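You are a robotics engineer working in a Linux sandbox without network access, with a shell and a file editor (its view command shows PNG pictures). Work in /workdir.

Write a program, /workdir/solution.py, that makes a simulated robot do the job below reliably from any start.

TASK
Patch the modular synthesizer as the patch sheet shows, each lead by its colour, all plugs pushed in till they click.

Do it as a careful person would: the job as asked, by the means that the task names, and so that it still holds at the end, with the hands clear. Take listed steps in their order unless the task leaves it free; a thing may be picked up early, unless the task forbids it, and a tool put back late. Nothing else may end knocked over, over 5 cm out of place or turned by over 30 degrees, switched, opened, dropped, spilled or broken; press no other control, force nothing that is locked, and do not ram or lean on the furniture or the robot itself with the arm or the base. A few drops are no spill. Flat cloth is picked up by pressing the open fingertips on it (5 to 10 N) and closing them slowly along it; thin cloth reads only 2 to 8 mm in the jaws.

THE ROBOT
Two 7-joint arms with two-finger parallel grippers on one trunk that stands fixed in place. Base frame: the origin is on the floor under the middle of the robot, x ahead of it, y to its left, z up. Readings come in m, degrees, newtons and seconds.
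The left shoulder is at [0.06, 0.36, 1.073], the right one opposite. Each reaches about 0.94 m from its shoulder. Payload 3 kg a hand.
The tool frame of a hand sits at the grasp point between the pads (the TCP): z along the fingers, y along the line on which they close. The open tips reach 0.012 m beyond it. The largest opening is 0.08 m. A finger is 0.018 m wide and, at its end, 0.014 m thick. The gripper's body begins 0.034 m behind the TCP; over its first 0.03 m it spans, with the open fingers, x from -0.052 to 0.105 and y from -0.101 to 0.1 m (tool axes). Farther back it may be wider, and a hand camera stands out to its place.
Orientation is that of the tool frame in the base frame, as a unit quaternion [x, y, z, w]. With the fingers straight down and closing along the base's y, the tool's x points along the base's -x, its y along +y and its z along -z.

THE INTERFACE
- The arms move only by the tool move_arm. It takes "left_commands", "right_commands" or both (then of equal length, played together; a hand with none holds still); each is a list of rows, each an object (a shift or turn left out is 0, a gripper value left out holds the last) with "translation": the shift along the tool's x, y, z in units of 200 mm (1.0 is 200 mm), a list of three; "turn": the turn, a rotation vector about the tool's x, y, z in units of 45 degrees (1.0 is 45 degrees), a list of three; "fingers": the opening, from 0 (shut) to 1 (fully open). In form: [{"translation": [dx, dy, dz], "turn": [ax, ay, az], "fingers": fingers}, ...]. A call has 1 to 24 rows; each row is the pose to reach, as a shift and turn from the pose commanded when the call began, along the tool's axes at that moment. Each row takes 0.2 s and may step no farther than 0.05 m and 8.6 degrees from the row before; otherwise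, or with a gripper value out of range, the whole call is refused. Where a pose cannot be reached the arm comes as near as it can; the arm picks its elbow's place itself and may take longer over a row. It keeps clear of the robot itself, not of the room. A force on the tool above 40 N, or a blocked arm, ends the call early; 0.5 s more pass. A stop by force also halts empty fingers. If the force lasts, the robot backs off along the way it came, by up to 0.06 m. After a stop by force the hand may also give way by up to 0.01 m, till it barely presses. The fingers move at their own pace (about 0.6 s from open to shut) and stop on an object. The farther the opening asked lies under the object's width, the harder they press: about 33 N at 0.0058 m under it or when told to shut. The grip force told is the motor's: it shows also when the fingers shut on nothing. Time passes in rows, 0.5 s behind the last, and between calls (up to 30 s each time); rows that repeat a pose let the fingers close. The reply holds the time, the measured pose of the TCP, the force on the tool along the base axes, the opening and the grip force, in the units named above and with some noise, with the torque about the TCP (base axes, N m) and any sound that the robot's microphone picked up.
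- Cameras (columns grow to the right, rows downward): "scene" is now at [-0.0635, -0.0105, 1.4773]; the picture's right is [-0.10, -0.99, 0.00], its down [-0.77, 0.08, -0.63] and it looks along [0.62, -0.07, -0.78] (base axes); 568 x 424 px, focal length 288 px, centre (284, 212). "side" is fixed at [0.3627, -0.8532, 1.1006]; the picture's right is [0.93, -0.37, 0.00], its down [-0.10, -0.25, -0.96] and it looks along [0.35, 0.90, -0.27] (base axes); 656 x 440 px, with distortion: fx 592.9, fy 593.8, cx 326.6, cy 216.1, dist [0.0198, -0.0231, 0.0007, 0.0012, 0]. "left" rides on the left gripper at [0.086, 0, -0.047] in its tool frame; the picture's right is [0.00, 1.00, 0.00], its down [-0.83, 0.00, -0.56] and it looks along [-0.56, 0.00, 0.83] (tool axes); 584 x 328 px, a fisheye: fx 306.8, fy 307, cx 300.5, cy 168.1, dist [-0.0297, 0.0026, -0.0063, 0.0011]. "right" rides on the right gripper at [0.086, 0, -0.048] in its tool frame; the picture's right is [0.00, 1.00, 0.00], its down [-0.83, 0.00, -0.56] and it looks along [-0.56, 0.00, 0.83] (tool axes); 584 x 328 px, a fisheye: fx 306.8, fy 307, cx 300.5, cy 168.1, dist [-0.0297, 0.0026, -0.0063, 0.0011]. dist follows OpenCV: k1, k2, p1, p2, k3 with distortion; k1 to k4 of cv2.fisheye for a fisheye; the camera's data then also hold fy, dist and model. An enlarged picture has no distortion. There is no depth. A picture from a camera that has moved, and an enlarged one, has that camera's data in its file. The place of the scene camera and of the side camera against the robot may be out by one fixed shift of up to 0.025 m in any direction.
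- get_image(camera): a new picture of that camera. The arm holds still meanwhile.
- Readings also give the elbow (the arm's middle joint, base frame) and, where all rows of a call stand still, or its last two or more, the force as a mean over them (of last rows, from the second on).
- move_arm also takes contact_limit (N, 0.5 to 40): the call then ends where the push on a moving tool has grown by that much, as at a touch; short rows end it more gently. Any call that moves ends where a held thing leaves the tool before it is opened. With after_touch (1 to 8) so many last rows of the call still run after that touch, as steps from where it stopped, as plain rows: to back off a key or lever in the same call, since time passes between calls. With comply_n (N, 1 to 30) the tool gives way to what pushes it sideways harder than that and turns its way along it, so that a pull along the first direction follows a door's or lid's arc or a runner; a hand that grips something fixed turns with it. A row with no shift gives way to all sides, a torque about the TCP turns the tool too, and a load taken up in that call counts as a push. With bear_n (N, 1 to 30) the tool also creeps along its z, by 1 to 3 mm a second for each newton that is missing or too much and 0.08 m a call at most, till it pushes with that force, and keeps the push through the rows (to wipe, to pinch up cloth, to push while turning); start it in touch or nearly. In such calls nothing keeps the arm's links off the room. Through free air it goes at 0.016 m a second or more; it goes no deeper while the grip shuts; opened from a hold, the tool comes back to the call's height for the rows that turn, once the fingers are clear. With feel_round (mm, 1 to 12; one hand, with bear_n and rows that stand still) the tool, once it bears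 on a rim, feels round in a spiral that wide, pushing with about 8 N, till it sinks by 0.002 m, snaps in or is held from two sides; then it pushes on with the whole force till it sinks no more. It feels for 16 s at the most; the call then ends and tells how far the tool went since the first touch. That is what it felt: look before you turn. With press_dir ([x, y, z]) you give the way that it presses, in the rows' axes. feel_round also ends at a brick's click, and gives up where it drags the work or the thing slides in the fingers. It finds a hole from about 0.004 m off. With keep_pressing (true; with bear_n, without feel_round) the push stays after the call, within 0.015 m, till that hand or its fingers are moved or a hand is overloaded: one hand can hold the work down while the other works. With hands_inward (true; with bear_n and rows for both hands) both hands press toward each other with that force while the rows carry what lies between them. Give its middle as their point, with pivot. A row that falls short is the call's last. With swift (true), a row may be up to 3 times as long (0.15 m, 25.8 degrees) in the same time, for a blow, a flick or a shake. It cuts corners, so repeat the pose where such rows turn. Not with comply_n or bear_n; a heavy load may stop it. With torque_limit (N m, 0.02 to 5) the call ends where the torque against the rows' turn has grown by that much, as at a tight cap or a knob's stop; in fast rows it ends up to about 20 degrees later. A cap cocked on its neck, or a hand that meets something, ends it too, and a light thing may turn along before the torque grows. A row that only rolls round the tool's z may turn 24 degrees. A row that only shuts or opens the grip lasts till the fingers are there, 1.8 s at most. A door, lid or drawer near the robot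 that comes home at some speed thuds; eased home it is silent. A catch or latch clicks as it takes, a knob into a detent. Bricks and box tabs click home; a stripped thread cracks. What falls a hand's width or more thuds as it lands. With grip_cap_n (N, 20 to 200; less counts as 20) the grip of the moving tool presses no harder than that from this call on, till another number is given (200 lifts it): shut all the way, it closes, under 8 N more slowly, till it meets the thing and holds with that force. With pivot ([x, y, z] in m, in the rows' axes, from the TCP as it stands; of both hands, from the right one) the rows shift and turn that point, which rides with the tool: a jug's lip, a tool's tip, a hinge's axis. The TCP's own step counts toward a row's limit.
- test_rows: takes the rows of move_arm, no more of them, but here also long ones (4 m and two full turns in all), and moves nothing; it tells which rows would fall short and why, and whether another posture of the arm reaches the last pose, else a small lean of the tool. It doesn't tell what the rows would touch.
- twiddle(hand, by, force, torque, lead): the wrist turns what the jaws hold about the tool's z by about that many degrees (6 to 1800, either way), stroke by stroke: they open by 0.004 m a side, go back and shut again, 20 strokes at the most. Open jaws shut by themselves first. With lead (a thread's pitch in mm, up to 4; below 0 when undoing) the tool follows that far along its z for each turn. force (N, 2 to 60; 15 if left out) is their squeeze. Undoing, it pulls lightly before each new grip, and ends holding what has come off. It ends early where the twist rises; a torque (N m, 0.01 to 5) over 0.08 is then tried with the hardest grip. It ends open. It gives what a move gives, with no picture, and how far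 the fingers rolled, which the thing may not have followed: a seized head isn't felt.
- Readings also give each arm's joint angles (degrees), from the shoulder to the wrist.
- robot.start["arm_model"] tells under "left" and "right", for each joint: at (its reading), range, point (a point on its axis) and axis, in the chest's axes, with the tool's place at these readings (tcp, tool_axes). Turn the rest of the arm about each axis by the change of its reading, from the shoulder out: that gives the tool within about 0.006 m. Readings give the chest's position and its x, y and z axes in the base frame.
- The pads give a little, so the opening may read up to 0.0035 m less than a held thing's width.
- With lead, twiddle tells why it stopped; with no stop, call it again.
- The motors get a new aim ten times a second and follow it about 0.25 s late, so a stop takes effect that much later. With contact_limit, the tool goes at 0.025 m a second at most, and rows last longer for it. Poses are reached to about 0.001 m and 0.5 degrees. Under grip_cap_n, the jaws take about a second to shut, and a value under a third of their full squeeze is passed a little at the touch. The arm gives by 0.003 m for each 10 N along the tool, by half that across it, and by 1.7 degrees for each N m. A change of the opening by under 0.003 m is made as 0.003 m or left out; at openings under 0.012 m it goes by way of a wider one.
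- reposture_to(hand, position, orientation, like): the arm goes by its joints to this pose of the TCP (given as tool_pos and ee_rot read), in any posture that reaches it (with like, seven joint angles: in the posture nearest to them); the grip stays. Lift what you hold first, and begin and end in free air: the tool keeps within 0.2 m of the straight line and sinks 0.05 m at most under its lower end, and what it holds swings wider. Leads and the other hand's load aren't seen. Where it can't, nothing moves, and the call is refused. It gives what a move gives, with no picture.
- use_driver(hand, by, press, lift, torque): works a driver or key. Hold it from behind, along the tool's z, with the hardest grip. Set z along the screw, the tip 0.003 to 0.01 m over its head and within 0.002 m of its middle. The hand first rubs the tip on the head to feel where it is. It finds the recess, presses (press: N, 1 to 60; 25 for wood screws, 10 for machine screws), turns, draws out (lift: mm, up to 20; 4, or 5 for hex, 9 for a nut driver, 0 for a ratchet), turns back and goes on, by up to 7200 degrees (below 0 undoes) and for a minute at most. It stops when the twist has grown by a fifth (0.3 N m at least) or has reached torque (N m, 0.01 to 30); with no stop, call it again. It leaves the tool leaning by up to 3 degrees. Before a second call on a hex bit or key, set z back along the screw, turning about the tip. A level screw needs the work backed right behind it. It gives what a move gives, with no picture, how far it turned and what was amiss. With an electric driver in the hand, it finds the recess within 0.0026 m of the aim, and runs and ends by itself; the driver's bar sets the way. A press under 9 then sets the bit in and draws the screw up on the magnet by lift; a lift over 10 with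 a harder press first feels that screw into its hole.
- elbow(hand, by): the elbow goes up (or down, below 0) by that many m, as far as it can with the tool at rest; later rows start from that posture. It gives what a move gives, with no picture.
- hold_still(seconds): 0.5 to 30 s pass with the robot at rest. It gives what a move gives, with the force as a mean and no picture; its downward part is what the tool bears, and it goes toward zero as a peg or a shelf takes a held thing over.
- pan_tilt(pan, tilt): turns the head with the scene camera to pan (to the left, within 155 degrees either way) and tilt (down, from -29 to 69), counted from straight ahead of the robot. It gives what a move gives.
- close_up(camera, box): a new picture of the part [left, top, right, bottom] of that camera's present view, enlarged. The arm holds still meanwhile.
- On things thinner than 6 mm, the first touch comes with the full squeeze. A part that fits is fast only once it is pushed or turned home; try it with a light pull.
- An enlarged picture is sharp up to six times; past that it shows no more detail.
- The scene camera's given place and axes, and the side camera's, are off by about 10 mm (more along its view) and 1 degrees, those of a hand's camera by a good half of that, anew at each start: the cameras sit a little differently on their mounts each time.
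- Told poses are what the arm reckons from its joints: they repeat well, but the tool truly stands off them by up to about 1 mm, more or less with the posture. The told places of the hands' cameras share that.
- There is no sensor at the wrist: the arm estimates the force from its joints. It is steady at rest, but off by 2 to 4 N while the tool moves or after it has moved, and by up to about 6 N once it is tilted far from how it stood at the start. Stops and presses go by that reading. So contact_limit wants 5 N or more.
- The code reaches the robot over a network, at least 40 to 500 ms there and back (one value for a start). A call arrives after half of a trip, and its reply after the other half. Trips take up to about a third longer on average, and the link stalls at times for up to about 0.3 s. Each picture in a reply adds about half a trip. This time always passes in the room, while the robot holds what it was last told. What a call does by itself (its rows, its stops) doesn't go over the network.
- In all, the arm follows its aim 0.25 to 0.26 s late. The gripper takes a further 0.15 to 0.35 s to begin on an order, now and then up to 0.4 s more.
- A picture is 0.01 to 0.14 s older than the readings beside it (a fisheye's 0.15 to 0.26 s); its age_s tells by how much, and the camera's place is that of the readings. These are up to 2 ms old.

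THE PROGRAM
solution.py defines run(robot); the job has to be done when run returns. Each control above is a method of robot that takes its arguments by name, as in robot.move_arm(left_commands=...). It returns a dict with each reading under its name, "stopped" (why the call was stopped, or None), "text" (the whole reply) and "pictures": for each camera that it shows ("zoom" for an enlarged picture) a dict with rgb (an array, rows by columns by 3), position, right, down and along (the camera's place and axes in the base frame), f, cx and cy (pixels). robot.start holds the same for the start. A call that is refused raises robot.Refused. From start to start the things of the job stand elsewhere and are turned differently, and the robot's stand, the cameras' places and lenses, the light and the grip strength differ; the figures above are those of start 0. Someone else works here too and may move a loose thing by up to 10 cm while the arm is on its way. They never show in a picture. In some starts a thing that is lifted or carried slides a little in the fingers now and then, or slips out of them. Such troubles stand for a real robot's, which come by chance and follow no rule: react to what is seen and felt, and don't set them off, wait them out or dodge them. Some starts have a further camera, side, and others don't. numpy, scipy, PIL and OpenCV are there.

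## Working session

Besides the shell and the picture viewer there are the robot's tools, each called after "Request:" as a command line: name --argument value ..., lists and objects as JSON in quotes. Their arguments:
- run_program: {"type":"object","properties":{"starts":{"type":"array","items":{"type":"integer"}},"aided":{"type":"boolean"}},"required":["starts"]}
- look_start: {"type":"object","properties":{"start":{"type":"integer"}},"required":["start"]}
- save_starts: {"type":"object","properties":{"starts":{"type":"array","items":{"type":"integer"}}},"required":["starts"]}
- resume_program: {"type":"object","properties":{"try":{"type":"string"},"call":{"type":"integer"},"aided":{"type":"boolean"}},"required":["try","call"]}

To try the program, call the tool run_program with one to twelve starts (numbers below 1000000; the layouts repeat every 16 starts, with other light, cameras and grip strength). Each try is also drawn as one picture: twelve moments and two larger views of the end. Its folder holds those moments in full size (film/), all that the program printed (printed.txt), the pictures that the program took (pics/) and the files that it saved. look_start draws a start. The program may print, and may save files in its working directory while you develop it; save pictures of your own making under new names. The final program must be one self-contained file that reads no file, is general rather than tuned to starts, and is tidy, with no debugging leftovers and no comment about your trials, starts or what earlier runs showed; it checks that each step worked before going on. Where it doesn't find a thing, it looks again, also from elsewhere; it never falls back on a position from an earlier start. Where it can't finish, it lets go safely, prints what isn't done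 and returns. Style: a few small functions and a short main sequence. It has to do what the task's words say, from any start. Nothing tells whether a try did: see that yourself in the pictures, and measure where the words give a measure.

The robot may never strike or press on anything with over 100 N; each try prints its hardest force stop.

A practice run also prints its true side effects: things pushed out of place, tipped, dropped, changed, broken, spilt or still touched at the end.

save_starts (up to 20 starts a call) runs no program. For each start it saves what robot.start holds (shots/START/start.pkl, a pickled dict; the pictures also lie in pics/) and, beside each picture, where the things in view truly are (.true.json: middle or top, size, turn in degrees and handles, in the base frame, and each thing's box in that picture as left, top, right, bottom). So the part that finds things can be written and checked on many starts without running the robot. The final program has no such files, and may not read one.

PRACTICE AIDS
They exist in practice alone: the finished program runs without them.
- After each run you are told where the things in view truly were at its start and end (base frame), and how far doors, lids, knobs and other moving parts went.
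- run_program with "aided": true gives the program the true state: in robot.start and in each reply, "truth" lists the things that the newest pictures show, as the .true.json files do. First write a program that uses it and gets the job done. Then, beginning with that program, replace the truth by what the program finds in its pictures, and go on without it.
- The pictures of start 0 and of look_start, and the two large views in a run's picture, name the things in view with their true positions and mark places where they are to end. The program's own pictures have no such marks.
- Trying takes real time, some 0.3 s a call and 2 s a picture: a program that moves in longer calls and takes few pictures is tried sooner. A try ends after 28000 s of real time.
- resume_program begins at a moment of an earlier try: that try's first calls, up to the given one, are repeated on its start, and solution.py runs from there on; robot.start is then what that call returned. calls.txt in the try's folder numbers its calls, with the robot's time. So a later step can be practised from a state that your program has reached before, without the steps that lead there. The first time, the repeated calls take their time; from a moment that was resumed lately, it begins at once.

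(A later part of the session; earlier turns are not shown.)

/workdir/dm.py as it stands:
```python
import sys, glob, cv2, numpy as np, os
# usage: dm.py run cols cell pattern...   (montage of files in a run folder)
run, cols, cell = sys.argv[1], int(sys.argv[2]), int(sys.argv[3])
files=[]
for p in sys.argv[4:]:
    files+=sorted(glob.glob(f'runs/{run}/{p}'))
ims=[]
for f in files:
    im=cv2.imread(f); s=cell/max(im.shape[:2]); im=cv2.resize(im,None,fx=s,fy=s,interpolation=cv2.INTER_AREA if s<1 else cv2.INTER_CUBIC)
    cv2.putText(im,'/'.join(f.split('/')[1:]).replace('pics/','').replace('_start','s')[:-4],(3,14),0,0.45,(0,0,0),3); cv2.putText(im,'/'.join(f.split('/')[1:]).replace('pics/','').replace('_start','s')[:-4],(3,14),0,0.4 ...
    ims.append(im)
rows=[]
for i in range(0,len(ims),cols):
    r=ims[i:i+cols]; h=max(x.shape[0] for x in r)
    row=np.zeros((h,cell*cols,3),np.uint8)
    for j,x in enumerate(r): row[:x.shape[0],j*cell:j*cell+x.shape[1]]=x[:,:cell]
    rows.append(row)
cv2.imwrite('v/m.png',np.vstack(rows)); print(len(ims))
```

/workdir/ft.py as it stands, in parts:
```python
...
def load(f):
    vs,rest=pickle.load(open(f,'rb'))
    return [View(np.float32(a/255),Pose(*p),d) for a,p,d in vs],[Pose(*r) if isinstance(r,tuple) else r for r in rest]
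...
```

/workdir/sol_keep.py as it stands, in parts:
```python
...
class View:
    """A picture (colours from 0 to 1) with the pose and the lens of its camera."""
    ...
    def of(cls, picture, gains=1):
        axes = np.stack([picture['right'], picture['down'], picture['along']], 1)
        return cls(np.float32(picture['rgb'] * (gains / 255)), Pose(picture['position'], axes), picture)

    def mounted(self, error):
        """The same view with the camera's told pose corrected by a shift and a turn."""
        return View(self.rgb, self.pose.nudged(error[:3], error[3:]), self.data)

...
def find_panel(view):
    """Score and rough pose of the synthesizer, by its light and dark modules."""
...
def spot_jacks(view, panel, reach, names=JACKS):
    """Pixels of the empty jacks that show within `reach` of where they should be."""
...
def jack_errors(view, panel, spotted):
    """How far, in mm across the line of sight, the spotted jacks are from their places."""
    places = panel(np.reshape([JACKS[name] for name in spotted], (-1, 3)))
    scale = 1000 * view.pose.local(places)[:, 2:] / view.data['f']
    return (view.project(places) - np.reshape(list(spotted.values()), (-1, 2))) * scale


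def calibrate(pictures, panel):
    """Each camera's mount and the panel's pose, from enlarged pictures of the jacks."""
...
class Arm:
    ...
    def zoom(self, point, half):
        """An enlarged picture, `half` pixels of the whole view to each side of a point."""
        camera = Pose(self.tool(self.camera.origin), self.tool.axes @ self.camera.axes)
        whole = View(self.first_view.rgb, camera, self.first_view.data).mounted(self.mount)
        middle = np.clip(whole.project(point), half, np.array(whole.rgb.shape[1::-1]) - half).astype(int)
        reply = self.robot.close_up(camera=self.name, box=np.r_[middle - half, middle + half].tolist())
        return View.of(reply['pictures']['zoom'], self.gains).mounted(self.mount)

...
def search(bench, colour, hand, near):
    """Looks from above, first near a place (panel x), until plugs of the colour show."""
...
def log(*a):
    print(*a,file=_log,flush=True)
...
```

```bash
cd /workdir && cat ft.py; python3 - <<'EOF'
import pickle,glob,numpy as np
from scipy.spatial.transform import Rotation as R
np.set_printoptions(precision=2,suppress=True,linewidth=200)
ref={}
for f in sorted(glob.glob('runs/015_start1/k*_held.pkl'))[:40]:
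    views,rest=pickle.load(open(f,'rb'))
    o,a=views[0][1]
    print(f[-13:],len(views),o*1000,R.from_matrix(a).as_euler('xyz',degrees=True),rest[-1][0]*1000, views[0][2].get('age_s'))
EOF
```

```text
import glob,pickle,sys,time,os
os.chdir('/workdir')
src=''.join(open(f'p/{n}.py').read() for n in ('a_base','a_vis','a_wplug','b_arm','c_job'))
exec(src)
d=open('p/dbg.py').read(); exec(d[d.index('def overlay'):d.index('def dump')])
np.set_printoptions(precision=2,suppress=True,linewidth=200)
def load(f):
    vs,rest=pickle.load(open(f,'rb'))
    return [View(np.float32(a/255),Pose(*p),d) for a,p,d in vs],[Pose(*r) if isinstance(r,tuple) else r for r in rest]
def sheet(ims,cols,name='v/m.png',w=1600):
    cell=w//cols; rows=[]
    ims=[cv2.resize(i,(cell,int(cell*i.shape[0]/i.shape[1])),interpolation=cv2.INTER_AREA) for i in ims]
    while len(ims)%cols: ims.append(ims[0]*0)
    cv2.imwrite(name,np.uint8(np.clip(np.vstack([np.hstack(ims[i:i+cols]) for i in range(0,len(ims),cols)]),0,1)*255)[...,::-1])
k003_held.pkl 2 [ 89.53  -1.14 -49.9 ] [-34.33   0.54  89.49] [13.46  0.47  7.27] 0.159
k004_held.pkl 2 [ 89.84  -1.47 -50.45] [-34.27   0.59  89.5 ] [10.02  0.09 19.31] 0.164
k005_held.pkl 1 [ 89.47  -2.35 -49.7 ] [-34.17   0.5   89.49] [10.25 -0.8  19.67] 0.169
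k006_held.pkl 1 [ 89.5   -2.2  -49.32] [-34.17   0.53  89.53] [10.45 -0.71 19.92] 0.166
k007_held.pkl 1 [ 89.7   -2.22 -49.62] [-34.17   0.52  89.53] [ 9.65 -0.88 18.72] 0.161
k008_held.pkl 1 [ 89.56  -2.21 -49.45] [-34.21   0.51  89.5 ] [ 9.61 -0.8  18.8 ] 0.184
k009_held.pkl 1 [ 89.21  -2.26 -49.6 ] [-34.11   0.6   89.5 ] [11.71 -0.7  21.24] 0.184
k013_held.pkl 2 [ 89.15  -1.12 -49.71] [-34.31   0.49  89.46] [11.82  0.34 11.14] 0.163
k014_held.pkl 2 [ 89.75  -1.04 -50.15] [-34.27   0.6   89.5 ] [ 9.47  0.76 18.75] 0.191
k015_held.pkl 1 [ 89.35  -2.29 -49.55] [-34.16   0.52  89.44] [ 9.62 -0.53 19.01] 0.178
k016_held.pkl 1 [ 89.54  -2.62 -49.65] [-34.19   0.53  89.45] [ 9.76 -0.88 19.03] 0.159
k017_held.pkl 1 [ 89.48  -2.5  -49.16] [-34.16   0.55  89.45] [ 9.95 -0.88 19.12] 0.187
k020_held.pkl 2 [ 89.61  -1.3  -49.85] [-34.24   0.55  89.51] [10.93 -0.42 17.1 ] 0.16
k021_held.pkl 2 [ 89.9   -1.03 -50.26] [-34.27   0.64  89.55] [ 9.19  0.61 18.73] 0.166
k022_held.pkl 1 [ 89.34  -2.3  -49.64] [-34.15   0.54  89.45] [ 9.4  -0.65 18.92] 0.159
k023_held.pkl 1 [ 89.48  -2.52 -49.53] [-34.13   0.62  89.39] [ 9.66 -0.8  18.99] 0.163
k024_held.pkl 1 [ 89.49  -2.23 -49.75] [-34.14   0.5   89.46] [ 8.96 -0.5  18.33] 0.188
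k028_held.pkl 2 [ 85.5    4.34 -43.67] [-34.37   0.49  89.39] [13.8  -0.21  8.6 ] 0.206
k029_held.pkl 2 [ 85.25   4.02 -43.37] [-34.39   0.4   89.35] [ 9.58 -0.44 18.91] 0.202
k030_held.pkl 1 [ 84.88   3.48 -44.17] [-34.35   0.34  89.34] [ 9.2  -1.06 18.26] 0.231
k031_held.pkl 1 [ 84.83   3.27 -44.31] [-34.36   0.44  89.34] [ 9.17 -1.15 18.06] 0.208
k034_held.pkl 2 [ 85.39   4.15 -43.77] [-34.35   0.49  89.28] [13.31 -0.2  10.21] 0.219
k035_held.pkl 2 [ 84.78   4.   -43.76] [-34.3    0.4   89.34] [ 9.68 -0.44 19.06] 0.202
k036_held.pkl 1 [ 85.13   3.35 -44.  ] [-34.48   0.4   89.34] [ 9.61 -1.06 18.76] 0.23
k037_held.pkl 1 [ 85.     3.59 -44.12] [-34.34   0.35  89.42] [ 9.73 -0.98 18.71] 0.217
k041_held.pkl 2 [ 85.3    4.08 -43.67] [-34.39   0.4   89.33] [12.54 -0.41 13.44] 0.222
k042_held.pkl 2 [ 85.     4.17 -43.36] [-34.36   0.29  89.36] [ 8.81 -0.41 18.8 ] 0.208
k043_held.pkl 1 [ 85.04   3.51 -44.28] [-34.36   0.33  89.42] [ 8.44 -1.16 18.18] 0.207
k044_held.pkl 1 [ 85.16   3.17 -43.92] [-34.44   0.49  89.31] [ 8.69 -1.19 18.33] 0.215
k047_held.pkl 2 [ 85.23   4.18 -43.47] [-34.33   0.55  89.42] [12.65 -0.32 11.27] 0.208
k048_held.pkl 2 [ 84.91   3.91 -43.62] [-34.43   0.56  89.38] [ 9.1  -0.35 18.53] 0.207
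k049_held.pkl 1 [ 84.94   3.43 -44.14] [-34.33   0.43  89.31] [ 9.07 -0.89 18.25] 0.231
k050_held.pkl 1 [ 84.97   3.32 -44.25] [-34.35   0.42  89.29] [ 9.09 -1.08 18.09] 0.225
k054_held.pkl 2 [ 89.35  -1.38 -50.23] [-34.22   0.68  89.54] [12.7   0.4  13.87] 0.171
k055_held.pkl 2 [ 89.62  -1.33 -50.07] [-34.32   0.65  89.55] [ 9.63  0.36 19.99] 0.187
k056_held.pkl 1 [ 89.43  -2.33 -49.48] [-34.15   0.64  89.4 ] [ 9.95 -0.43 20.48] 0.167
k057_held.pkl 1 [ 89.16  -2.63 -49.36] [-34.17   0.55  89.47] [ 9.81 -1.12 20.38] 0.185
k060_held.pkl 2 [ 85.33   4.21 -43.83] [-34.28   0.43  89.33] [12.96 -0.25  9.96] 0.206
k061_held.pkl 2 [ 84.85   4.   -43.44] [-34.42   0.4   89.28] [ 9.12 -0.51 19.77] 0.213
k062_held.pkl 1 [ 84.83   3.51 -44.29] [-34.33   0.32  89.34] [ 8.86 -1.16 19.31] 0.215
```

```bash
cd /workdir && python3 dm.py 015_start1 4 400 'd004*' 'd005*' 'd006*' 'd007*' 'd008*' 'd009*' 'd015*' 'd017*'
```

```text
8
```

View /workdir/v/m.png

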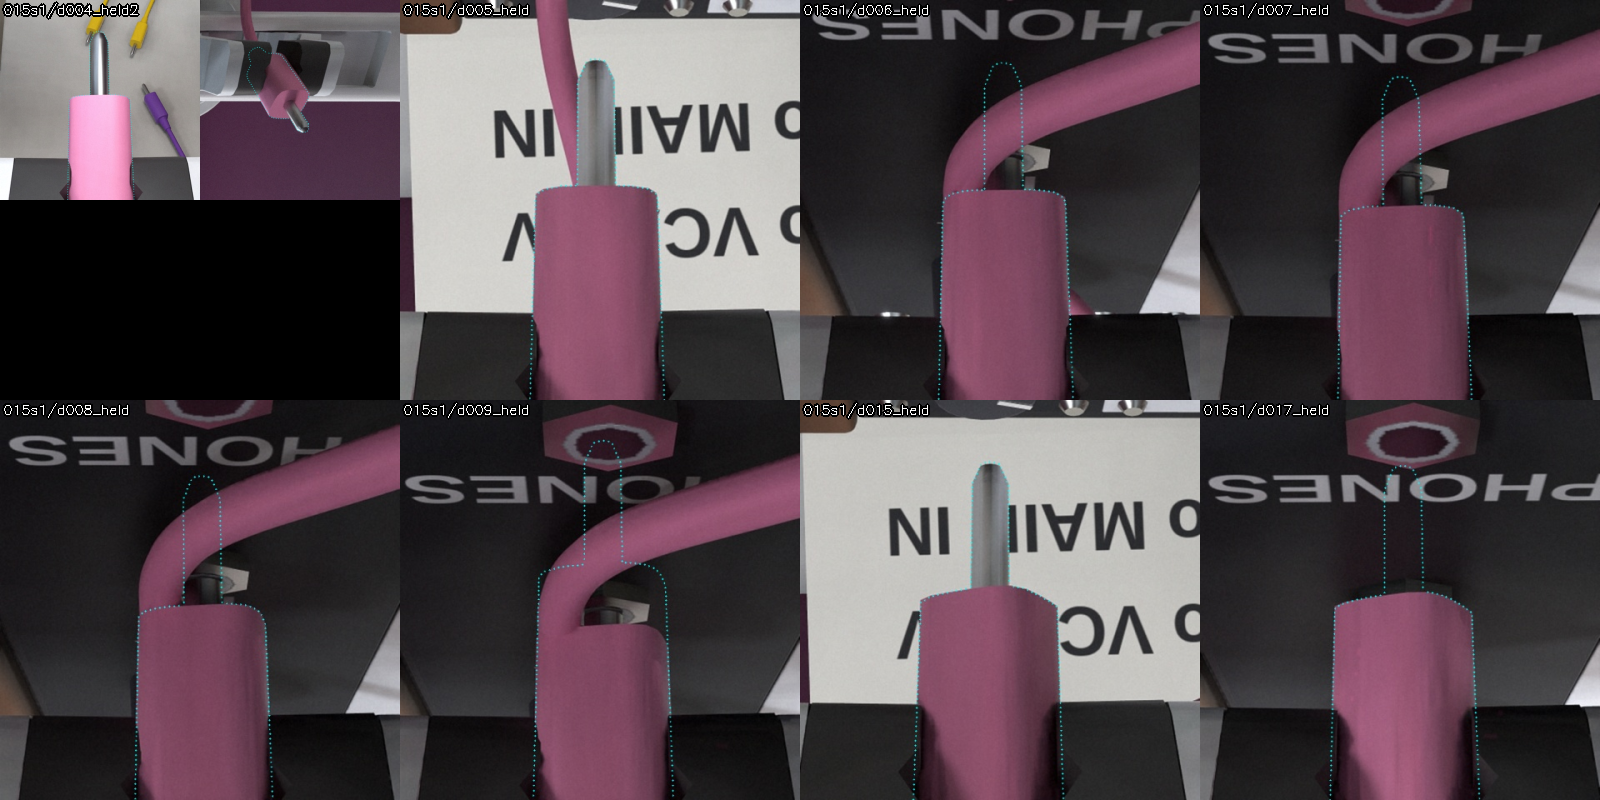

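```bash
cd /workdir && cat > fp.py <<'EOF'
import sys,re,glob,cv2,numpy as np
# pictures after failed pushes
ims=[]
for r in sys.argv[1:]:
    L=open(f'runs/{r}/log.txt').read().split('\n'); k=0
    for i,l in enumerate(L):
        if l.startswith('====='): k=0; name=' '.join(l.split()[1:-1])
        if l.startswith('push'):
            k+=1
            if 'False' in l and k in (1,3):
                s=next(x for x in L[i:] if x.startswith('show')); g=next(x for x in L[i:] if x.startswith('gap'))
                im=cv2.resize(cv2.imread(glob.glob(f'runs/{r}/d{int(s.split()[1]):03d}_*')[0]),(266,266),interpolation=cv2.INTER_AREA)
                im=np.uint8(255*(im/255)**0.7)
                cv2.putText(im,f'{r[9:]} {name} #{k} g{g.split()[1]}',(2,12),0,0.4,(0,255,0),1); ims.append(im)
while len(ims)%6: ims.append(ims[0]*0)
cv2.imwrite('v/m.png',np.vstack([np.hstack(ims[i:i+6]) for i in range(0,len(ims),6)]))
EOF
python3 fp.py 015_start1 015_start2 015_start4 015_start6
```

```text
(no output)
```

View /workdir/v/m.png

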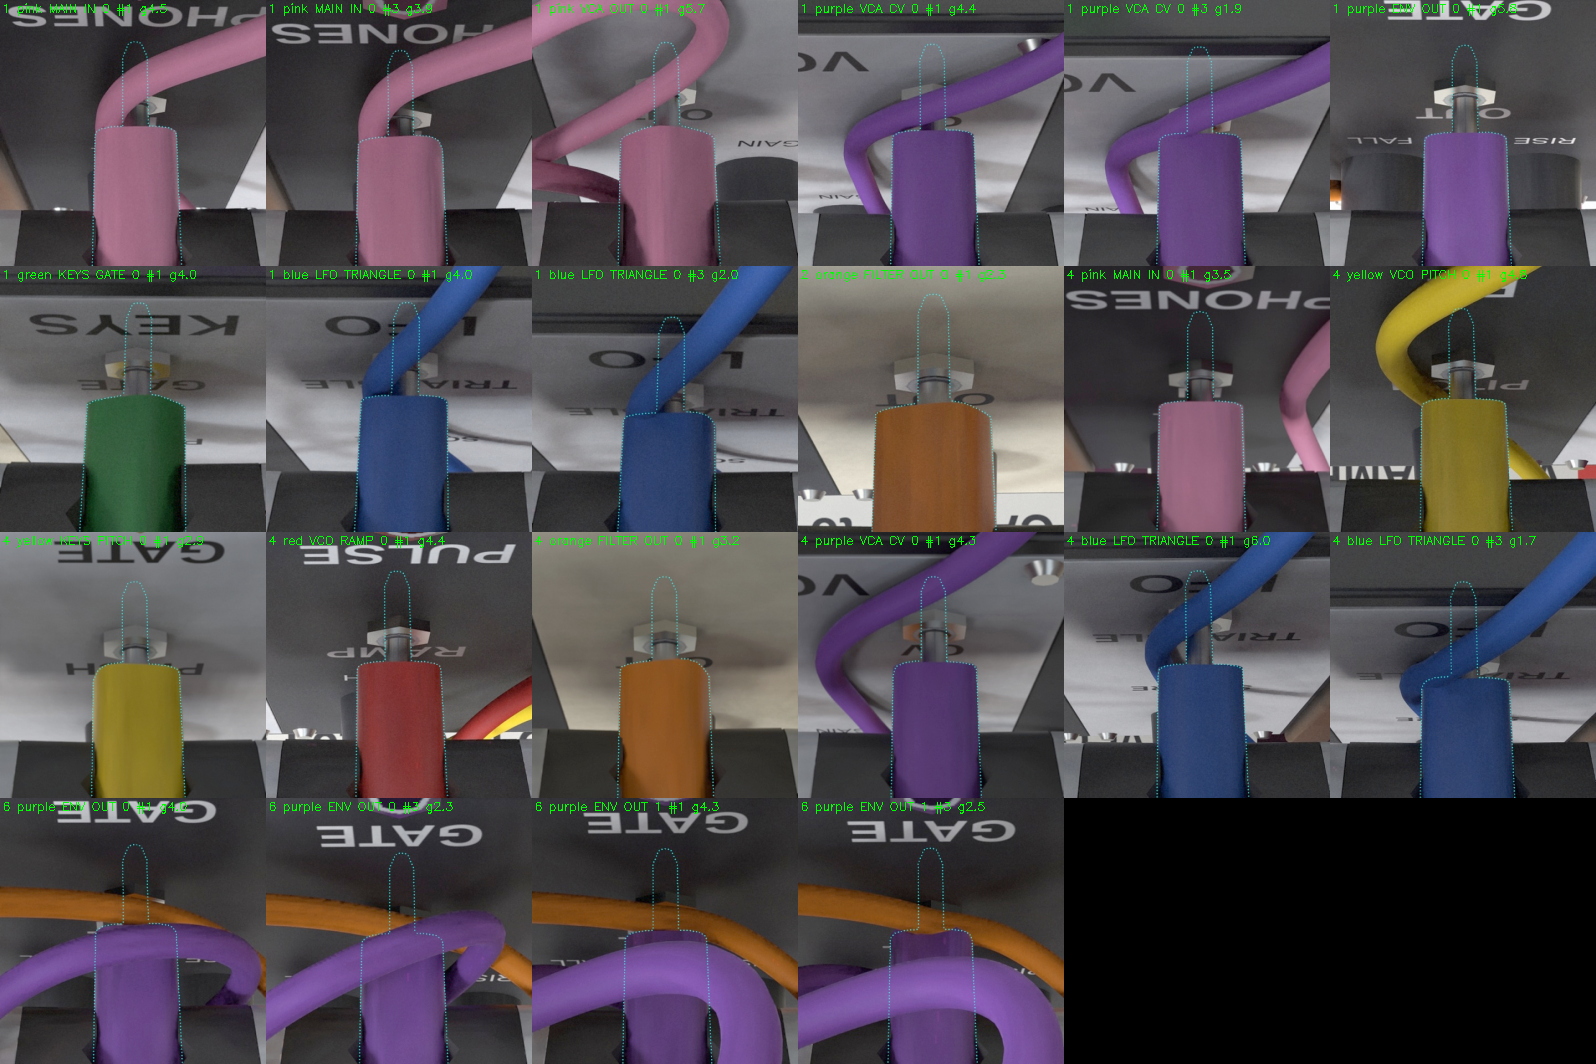

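```bash
cd /workdir && ls runs/015_start1/pics | head -8; cat > hv.py <<'EOF'
import sys,re,glob,cv2,numpy as np
# hover pictures: hv.py first|second runs...
ims=[]
for r in sys.argv[2:]:
    L=open(f'runs/{r}/log.txt').read().split('\n'); C=[l.split() for l in open(f'runs/{r}/calls.txt')]
    for i,l in enumerate(L):
        if l.startswith('====='): name=' '.join(l.split()[1:-1]); spot=None
        if l.startswith('spot'): spot=float(l.split()[1])
        m=re.search(r' t=([\d.]+)',l)
        if m: t=float(m.group(1))
        if l.startswith('jack') and (spot is not None)==(sys.argv[1]=='first'):
            c=next(c for c in C if float(c[1])>t+0.01 and c[3]=='close_up')
            f=glob.glob(f'runs/{r}/pics/{int(c[0]):03d}_*.png')+glob.glob(f'runs/{r}/pics/{int(c[0]):03d}_*.jpg')
            if not f: continue
            j=next((k for k in range(i,len(L)) if L[k].startswith('=====')),len(L)); n=sum(x.startswith('push') for x in L[i:j])
            im=cv2.resize(cv2.imread(f[0]),(266,266),interpolation=cv2.INTER_AREA)[::-1,::-1]
            im=np.ascontiguousarray(np.uint8(255*(im/255)**0.7))
            cv2.putText(im,f'{r[9:]} {name} s{(spot or 0)*100:.0f} p{n}',(2,12),0,0.4,(0,255,0),1); ims.append(im)
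while len(ims)%6: ims.append(ims[0]*0)
cv2.imwrite('v/m.png',np.vstack([np.hstack(ims[i:i+6]) for i in range(0,len(ims),6)])); print(len(ims))
EOF
python3 hv.py first 015_start1 015_start2 015_start4 015_start6
```

```text
000_left.json
000_left.png
000_right.json
000_right.png
000_scene.json
000_scene.png
000_side.json
000_side.png
6
```

View /workdir/v/m.png

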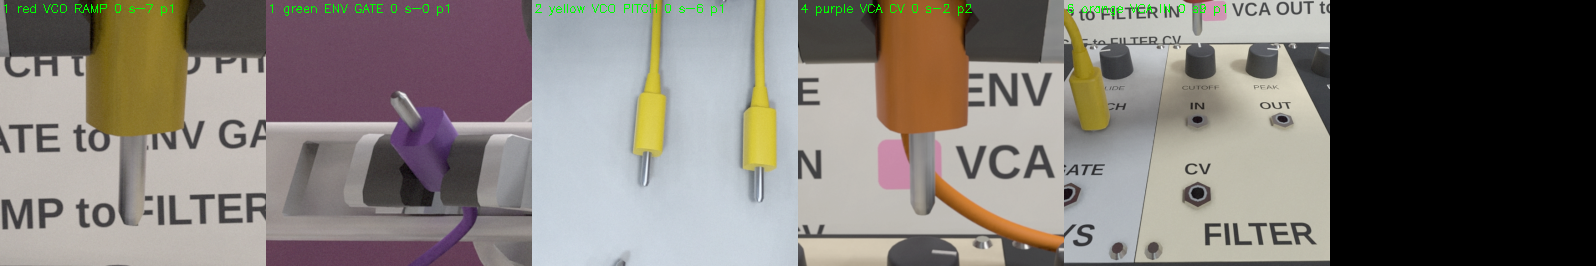

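```bash
cd /workdir && ls runs/015_start1/pics | grep png | sed -n '4,30p' | tr '\n' ' '; ls runs/015_start1/pics | grep -c png; ls runs/015_start1/pics | tail -3; grep -c 'close_up\|get_image' runs/015_start1/calls.txt; cat runs/015_start1/pics/$(ls runs/015_start1/pics | grep zoom.json | head -1) | tr -d ' \n' | cut -c1-500; head -30 runs/015_start1/calls.txt | tr '\n' ';'
```

```text
000_side.png 002_left.png 003_left.png 006_right.png 007_right.png 011_left.png 013_zoom.png 016_zoom.png 018_zoom.png 021_zoom.png 026_right.png 029_zoom.png 031_zoom.png 034_zoom.png 036_zoom.png 040_right.png 044_zoom.png 046_zoom.png 058_zoom.png 059_zoom.png 071_zoom.png 072_zoom.png 080_zoom.png 081_zoom.png 088_zoom.png 095_zoom.png 102_zoom.png 200
874_zoom.png
879_zoom.json
879_zoom.png
196
{"position":[0.6184,0.1305,0.87],"right":[0.0685,0.9976,-0.0006],"down":[0.467,-0.0316,0.8837],"along":[0.8816,-0.0608,-0.4681],"f":626.0,"cx":290.4,"cy":297.4,"age_s":0.233}
1 1.4 s move_arm;2 1.8 s get_image;3 2.4 s get_image;4 5.6 s move_arm;5 6.0 s get_image;6 6.5 s get_image;7 8.8 s move_arm;8 10.7 s move_arm;9 11.0 s get_image;10 13.3 s move_arm;11 13.7 s close_up;12 16.4 s move_arm;13 16.9 s close_up;14 19.9 s move_arm;15 20.3 s close_up;16 23.4 s move_arm;17 23.8 s close_up;18 25.9 s move_arm;19 28.8 s move_arm;20 31.6 s move_arm;21 32.0 s get_image;22 34.3 s move_arm;23 34.7 s close_up;24 37.4 s move_arm;25 37.8 s close_up;26 40.9 s move_arm;27 41.3 s close_up;28 44.4 s move_arm;29 44.8 s close_up;30 48.6 s hold_still;
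```

```bash
cd /workdir && python3 - <<'EOF'
s=open('hv.py').read()
s=s.replace("""            f=glob.glob(f'runs/{r}/pics/{int(c[0]):03d}_*.png')+glob.glob(f'runs/{r}/pics/{int(c[0]):03d}_*.jpg')
""","""            k=[x for x in C if x[3] in ('close_up','get_image')].index(c)
            f=[x for x in sorted(glob.glob(f'runs/{r}/pics/*.png'),key=lambda s:int(s.split('/')[-1].split('_')[0])) if '/000_' not in x][k:k+1]
""")
open('hv.py','w').write(s)
EOF
python3 hv.py first 015_start1 015_start2 015_start4 015_start6
```

```text
30
```

View /workdir/v/m.png

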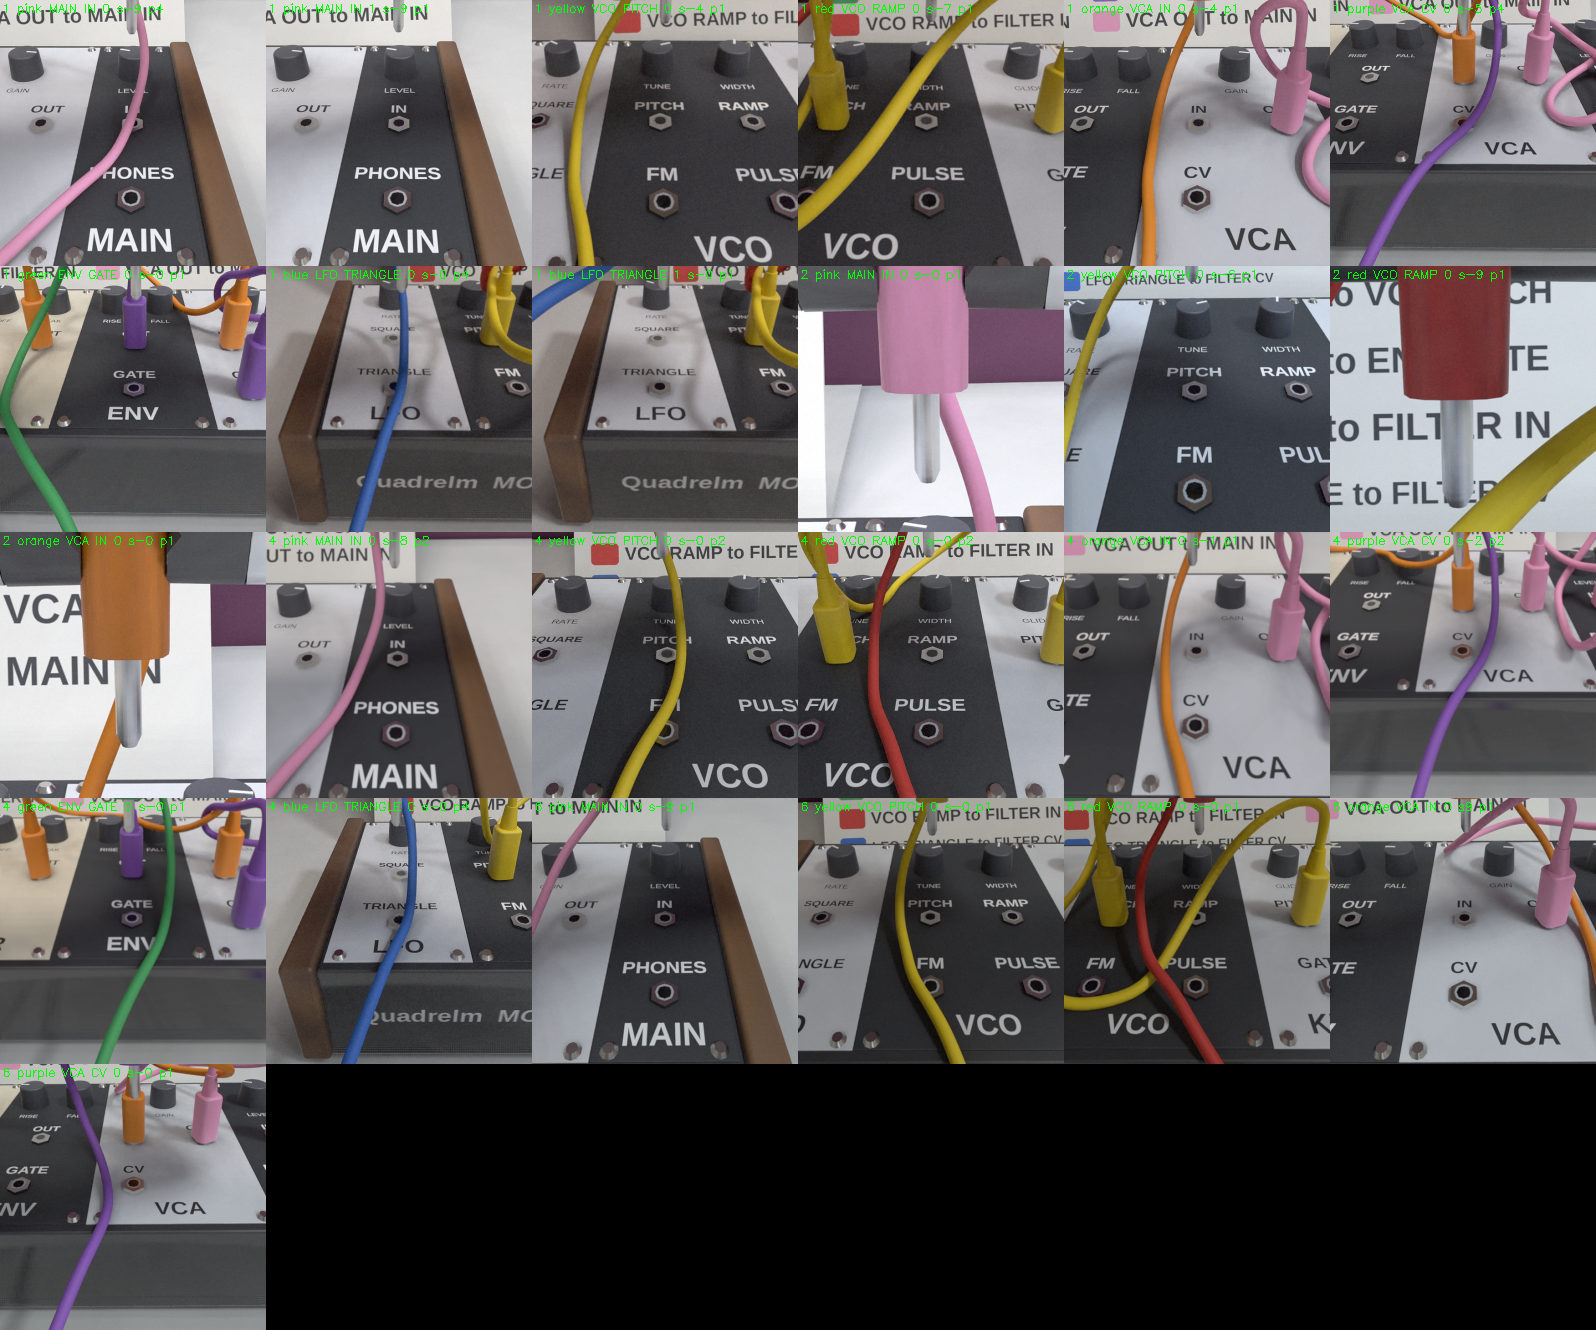

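```bash
cd /workdir && python3 hv.py second 015_start1 015_start4 015_start6
```

```text
24
```

View /workdir/v/m.png

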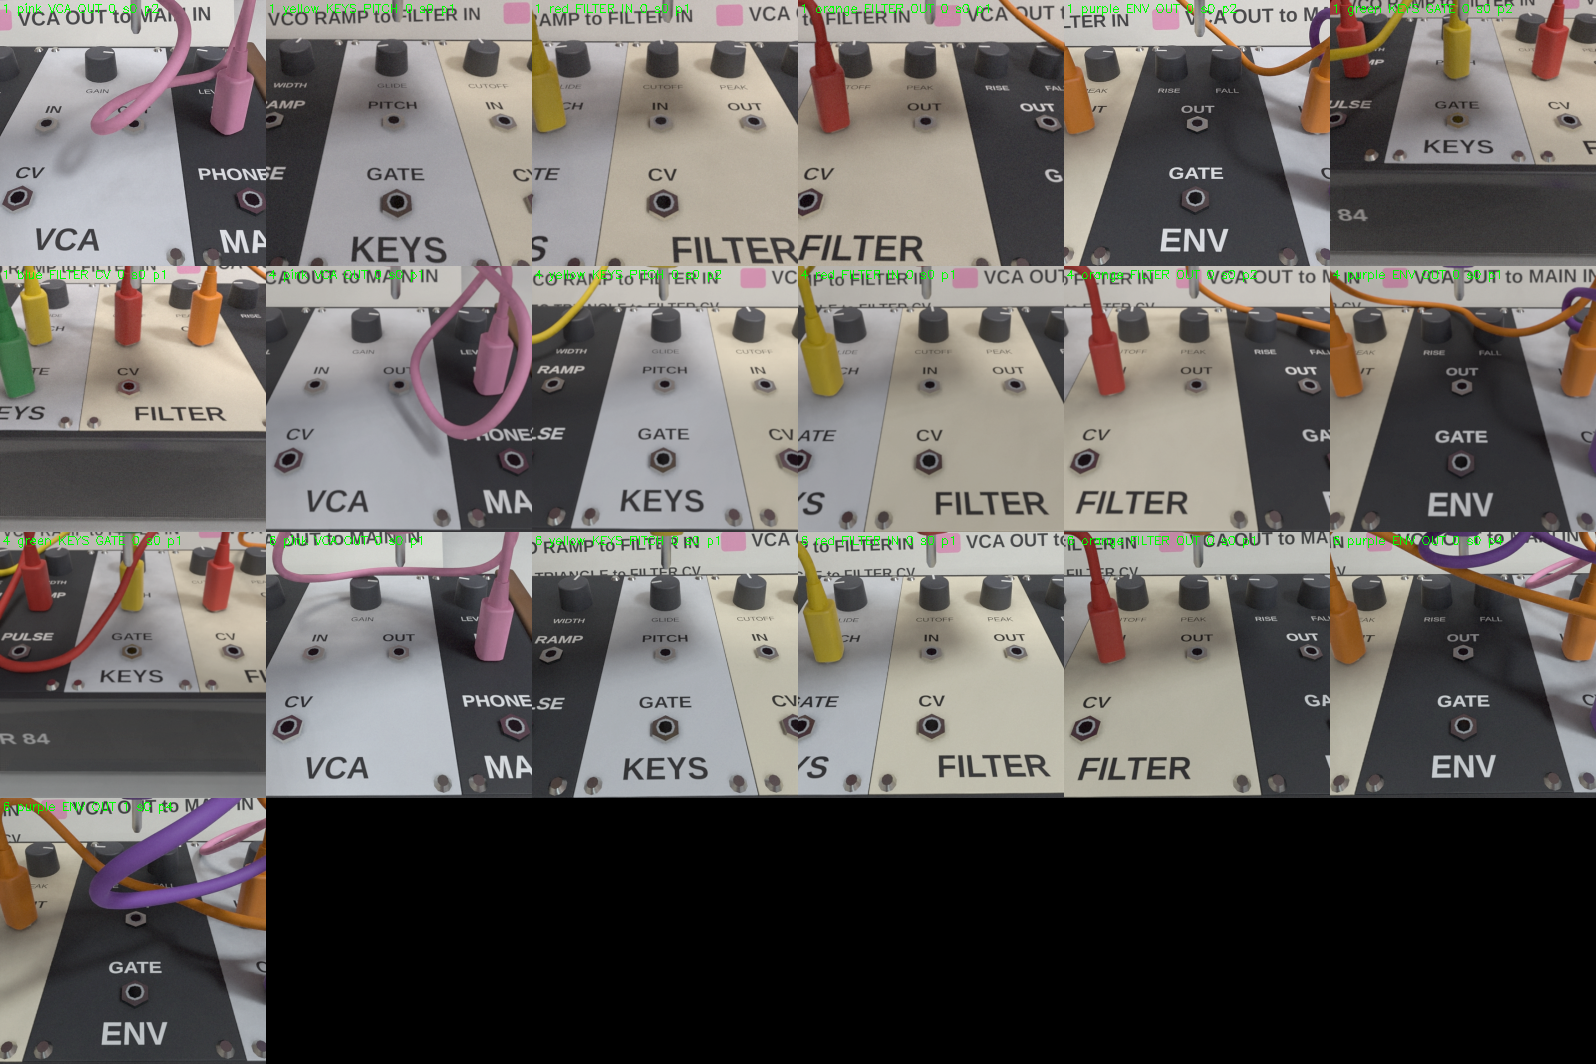

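```bash
cd /workdir && python3 - <<'EOF'
import re,glob,collections,numpy as np
snd=collections.Counter()
for f in sorted(glob.glob('runs/01[0-5]_start*/log.txt')):
    L=open(f).read().split('\n')
    for i,l in enumerate(L):
        m=re.match(r'\s+(ok |BAD) (\w+) t=([\d.]+) at (\[.*?\]) F (\[.*?\]) w ([\d.-]+).*el \[.*?\] (.*) (\[[^\[]*\])$',l)
        if not m: continue
        F=np.array(eval(m.group(5))); p=eval(m.group(4))
        if m.group(7): snd[re.sub(r'[\d.]+','#',m.group(7))[:140]+(' @push' if L[i+1].startswith('push') else '')]+=1
        if np.linalg.norm(F)>8.5 and not L[i+1].startswith(('push','poke')) and p[2]>0.85: print(f[5:-8],l[4:100],m.group(8))
for k,v in snd.most_common(): print(v,k)
EOF
grep -h calibration runs/01[0-5]_start*/log.txt | cut -c12-230
```

```text
015_start6 ok  right t=956.6 at [0.4796, -0.2976, 1.0517] F [7.1, 9.0, -16.2] w 0.0237 q [35, -22, -25, 143 [0.0, 0.0, 0.0]
74 ['heard: snap'] @push
10 ['stops so far: #, the hardest at # N']
10 ['right hand out of reach, approached as far as the arm can: row # (row #: the arm is stretched; short by # m and # degrees)']
3 ["stopped in row # (right hand): the force on the tool changed by as much as was asked; the commanded pose now lies on the row's line, as fa
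2 ['heard: snap', 'stops so far: #, the hardest at # N', 'stopped in row # (left hand): the force on the tool passed its limit at # N (the rea @push
1 ['left hand out of reach, approached as far as the arm can: row # (row #: the arm is stretched; short by # m and # degrees)']
1 ['heard: thud']
 [-0.0044  0.0013 -0.0057  0.0052 -0.0134 -0.0091  0.0002 -0.0041  0.0059 -0.0032 -0.0078 -0.0005] [0.7803 0.1841 0.794 ] -85.00089966085046 [6, 10, 7, 9, 5, 7, 6, 8] [0.0871 0.1822 0.3665]
 [ 0.0028 -0.0028  0.0046 -0.0031  0.0005 -0.0006 -0.0027  0.0038  0.0064 -0.0033  0.0048  0.0026] [0.7645 0.1857 0.7931] -91.86000996956535 [6, 9, 7, 9, 5, 8, 6, 7] [0.1093 0.295  0.7086]
 [ 0.0017  0.002   0.0066  0.0049  0.0006  0.0082 -0.0056 -0.0051  0.001  -0.0213  0.001   0.0046] [0.7326 0.1788 0.7938] -82.23041453112359 [6, 10, 7, 8, 5, 8, 6, 7] [0.0627 0.2537 0.3624]
 [-0.0044  0.0016 -0.006   0.0074 -0.0126 -0.009   0.0008 -0.0042  0.0059 -0.0025 -0.0101 -0.0024] [0.7801 0.1842 0.794 ] -84.98607773806992 [6, 10, 7, 9, 5, 7, 6, 8] [0.0645 0.1522 0.3558]
 [ 0.0034 -0.003   0.0047 -0.0034 -0.0025  0.0002 -0.0027  0.0038  0.0064 -0.0021  0.0041  0.0034] [0.7647 0.1856 0.7928] -91.95625888950615 [6, 9, 7, 9, 5, 8, 6, 7] [0.1179 0.3956 0.5815]
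 [ 0.0022  0.0023  0.0065  0.0067 -0.0033  0.0095 -0.0053 -0.0054  0.001  -0.0214 -0.001   0.0058] [0.7329 0.1789 0.7935] -82.36057916546471 [6, 10, 7, 8, 5, 8, 6, 7] [0.0789 0.2232 0.8547]
 [-0.0051  0.0007 -0.0056  0.0041 -0.0105 -0.0094  0.0002 -0.0043  0.0062 -0.0026 -0.0078 -0.0021] [0.78   0.184  0.7936] -84.93937518438399 [6, 10, 7, 9, 5, 7, 6, 8] [0.0764 0.2091 0.3344]
 [ 0.0034 -0.0021  0.0046 -0.0004 -0.0002  0.0021 -0.0022  0.0038  0.0064 -0.0043  0.0038  0.0032] [0.7647 0.1858 0.7933] -91.90227566389085 [6, 9, 7, 9, 5, 8, 6, 7] [0.0851 0.2581 0.7737]
 [ 0.0013  0.0027  0.0059  0.0051  0.0012  0.0094 -0.0055 -0.0038 -0.0002 -0.0177 -0.0001  0.0051] [0.7329 0.1788 0.7947] -82.30988018204025 [6, 10, 7, 8, 5, 8, 6, 7] [0.0625 0.2021 0.8422]
 [ 0.004  -0.0012  0.0034 -0.0039  0.0127 -0.0043 -0.0017 -0.0023 -0.0042  0.0002  0.0137 -0.0016] [0.7837 0.2205 0.7943] -93.35990783894184 [6, 9, 7, 8, 5, 9, 6, 7] [0.0867 0.197  0.3633]
 [ 0.0001  0.0003  0.0185  0.0009  0.0097  0.0096 -0.0026  0.0017 -0.0015  0.0161  0.0016  0.0076] [0.7922 0.3237 0.795 ] -92.86575546797954 [6, 9, 6, 8, 5, 8, 6, 7] [0.098  1.0711 1.926 ]
 [-0.0037 -0.0043  0.0009  0.0009  0.0048  0.0024 -0.0022  0.0032 -0.0055 -0.0063  0.0047  0.0001] [0.7885 0.1127 0.7939] -91.36835646717921 [6, 9, 7, 10, 5, 9, 6, 8] [0.0471 0.128  0.3606]
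 [ 0.0015  0.0007 -0.0108 -0.005   0.0034  0.0052 -0.0001  0.001  -0.0068  0.0028 -0.0047  0.0053] [0.7854 0.12   0.793 ] -93.30233649103575 [7, 11, 8, 8, 6, 10, 6, 8] [0.0725 0.2181 0.7312]
```

```bash
cd /workdir && cat > t9.py <<'EOF'
from ft import *
import json
def pics(run):
    out=[]
    for f in sorted(glob.glob(f'runs/{run}/pics/*.png'),key=lambda s:int(s.split('/')[-1].split('_')[0])):
        d=json.load(open(f[:-3]+'json')); d['rgb']=cv2.imread(f)[...,::-1]; out.append((f,d))
    return out
run=sys.argv[1]
P=pics(run)[:30]
Z=[(f,d) for f,d in P if 'zoom' in f][:8]
looks=[(f,d) for f,d in P if 'zoom' not in f and '/000' not in f]
print([f[-14:] for f,_ in looks[:6]])
sc,panel=max([find_panel(View.of(d)) for f,d in (looks[1],looks[3])],key=lambda x:x[0]); print(sc,panel.origin,panel.heading)
pictures=[(i//4,View.of(d)) for i,(f,d) in enumerate(Z)]
mounts,pose,counts,err=calibrate(pictures,panel)
print(mounts*1000,pose.origin)
for (h,v),(f,d) in zip(pictures,Z):
    v=v.mounted(mounts[h]); s=spot_jacks(v,pose,0.004); e=jack_errors(v,pose,s); print(f[-14:],len(s),e.mean(0),e.std(0),d['position'],d['age_s'])
EOF
python3 t9.py 015_start2; sed -n 1,24p runs/015_start2/log.txt | cut -c1-260
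```

```text
['s/002_left.png', 's/003_left.png', '/005_right.png', '/006_right.png', 's/010_left.png', '/025_right.png']
0.9241349101066589 [0.79 0.32 0.79] -92.0
[[ 0.09  0.34 18.49  0.92  9.72  9.56]
 [-2.64  1.71 -1.52 16.08  1.56  7.55]] [0.79 0.32 0.8 ]
s/012_zoom.png 6 [ 0.   -0.21] [0.03 0.13] [0.628, 0.2379, 0.87] 0.231
s/015_zoom.png 9 [ 0.   -0.07] [0.09 0.03] [0.6696, 0.3082, 0.9495] 0.218
s/017_zoom.png 6 [0.03 0.09] [0.05 0.1 ] [0.6793, 0.2034, 0.9358] 0.221
s/020_zoom.png 8 [-0.03  0.57] [0.09 0.34] [0.7155, 0.0979, 0.8827] 0.217
s/027_zoom.png 5 [-1.33 -0.04] [0.18 0.13] [0.6213, 0.0382, 0.8694] 0.253
s/029_zoom.png 8 [ 0.07 -0.14] [0.11 0.11] [0.6565, -0.0353, 0.9501] 0.24
s/032_zoom.png 6 [-0.49  0.1 ] [0.16 0.04] [0.6745, 0.0689, 0.9349] 0.229
s/034_zoom.png 7 [0.17 1.77] [0.11 0.12] [0.6946, 0.1421, 0.9007] 0.255
    ok  left t=1.6 at [0.5498, 0.2, 1.0598] F [-0.3, 0.6, -0.5] w 0.0 q [7, -9, 12, 134, -2, 46, 19] el [0.09, 0.34, 1.4]  [0.0, 10.0, 0.0]
    ok  right t=4.3 at [0.5502, -0.1998, 1.0603] F [-1.0, 0.0, -0.6] w 0.0 q [16, -9, 2, 133, -4, 46, 21] el [0.09, -0.35, 1.4]  [0.0, 10.0, 0.0]
    ok  right t=6.4 at [0.4792, -0.2999, 1.0591] F [0.7, 0.3, -0.3] w 0.0 q [13, -21, -4, 142, -2, 58, 10] el [0.03, -0.37, 1.4]  [0.0, 0.0, 0.0]
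    ok  left t=8.0 at [0.6371, 0.2174, 0.9941] F [-1.2, -1.4, -0.6] w 0.0 q [3, 6, 7, 135, -47, 6, 52] el [0.18, 0.34, 1.38]  [-2.0, 35.0, 0.0]
    ok  left t=9.9 at [0.7254, 0.234, 0.8683] F [-0.8, 0.5, -0.8] w 0.0 q [0, 32, 7, 114, -44, 8, 45] el [0.3, 0.35, 1.3]  [-2.0, 28.0, 0.0]
    ok  left t=12.2 at [0.7405, 0.2539, 0.9099] F [0.4, 0.8, -0.4] w 0.0 q [-23, 39, 37, 97, -26, 49, -13] el [0.31, 0.41, 1.28]  [-37.0, 5.0, 0.0]
    ok  left t=14.9 at [0.7606, 0.2292, 0.8882] F [0.2, 0.7, -1.5] w 0.0 q [-8, 43, 24, 86, -20, 55, 39] el [0.33, 0.37, 1.25]  [18.0, 0.0, 0.0]
    ok  left t=17.6 at [0.7521, 0.1884, 0.8756] F [-1.0, 1.0, -1.0] w 0.0 q [16, 42, 3, 87, -34, 54, 107] el [0.32, 0.28, 1.25]  [68.0, 25.0, 0.0]
    ok  left t=19.1 at [0.7517, 0.1881, 0.999] F [-1.8, 0.0, -0.6] w 0.0 q [16, 33, 4, 84, -30, 65, 101] el [0.29, 0.29, 1.29]  [68.0, 25.0, 0.0]
    ok  left t=21.7 at [0.4797, 0.3004, 1.0602] F [0.8, -1.2, 0.2] w 0.0 q [5, -21, 3, 142, 1, 58, 7] el [0.02, 0.36, 1.4]  [0.0, 0.0, 0.0]
    ok  right t=24.5 at [0.6319, 0.0569, 0.9944] F [-0.8, -2.1, 2.5] w 0.0 q [30, 23, 8, 106, -50, 33, 79] el [0.23, -0.25, 1.33]  [-2.0, 35.0, 0.0]
    ok  right t=26.4 at [0.7191, 0.0339, 0.868] F [-0.9, -2.1, 2.0] w 0.0 q [25, 45, 8, 89, -45, 29, 68] el [0.31, -0.23, 1.24]  [-2.0, 28.0, 0.0]
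    ok  right t=28.6 at [0.7314, 0.013, 0.9101] F [-1.7, 0.0, -0.2] w 0.0 q [9, 52, 30, 72, -27, 59, 8] el [0.34, -0.28, 1.21]  [33.0, 5.0, 0.0]
    ok  right t=31.4 at [0.754, 0.0361, 0.8877] F [-0.6, 0.7, -1.0] w 0.0 q [21, 65, 19, 44, -18, 72, 57] el [0.35, -0.22, 1.13]  [-22.0, 0.0, 0.0]
    BAD right t=33.3 at [0.7495, 0.0631, 0.8797] F [-0.5, -0.8, 1.7] w 0.0 q [34, 75, 3, 27, -20, 79, 94] el [0.33, -0.17, 1.08] ['right hand out of reach, approached as far as the arm can: row 6 (row 6: the arm is stretched; short by 0.005 m and 5.0 degrees)'
calibration [ 0.0001  0.0003  0.0185  0.0009  0.0097  0.0096 -0.0026  0.0017 -0.0015  0.0161  0.0016  0.0076] [0.7922 0.3237 0.795 ] -92.86575546797954 [6, 9, 6, 8, 5, 8, 6, 7] [0.098  1.0711 1.926 ]
['pink', 'yellow', 'red', 'orange', 'purple', 'green', 'blue']
===== pink MAIN IN 0 37.1
    ok  right t=40.0 at [0.6117, -0.0777, 1.0151] F [0.8, -0.2, -0.8] w 0.0 q [7, 15, 22, 109, -8, 55, 36] el [0.21, -0.31, 1.36]  [-3.0, 3.0, 0.0]
search pink [(1.03, [0.5, 0.068, -0.048], 67), (0.96, [0.512, 0.11, -0.048], 67), (0.72, [0.65, 0.062, -0.048], -113), (0.71, [0.567, 0.093, -0.048], -103)]
grasp 1.8 [ 0.8293 -0.192   0.756 ] [-113.  -15.    0.]
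    ok  right t=45.5 at [0.7926, -0.1767, 0.8853] F [-2.3, -0.7, 0.8] w 0.02 q [8, 45, 5, 82, 13, 46, 116] el [0.34, -0.31, 1.24]  [-113.0, -15.0, 0.0]
show 1 pick 0.875 [ 0.494  0.071 -0.048] 70.0 [0.102 0.101 0.99 ]
    ok  right t=47.4 at [0.8291, -0.1921, 0.8262] F [-0.2, -1.2, -0.5] w 0.02 q [7, 58, 5, 68, 12, 47, 114] el [0.37, -0.31, 1.17]  [-113.0, -15.0, 0.0]
```

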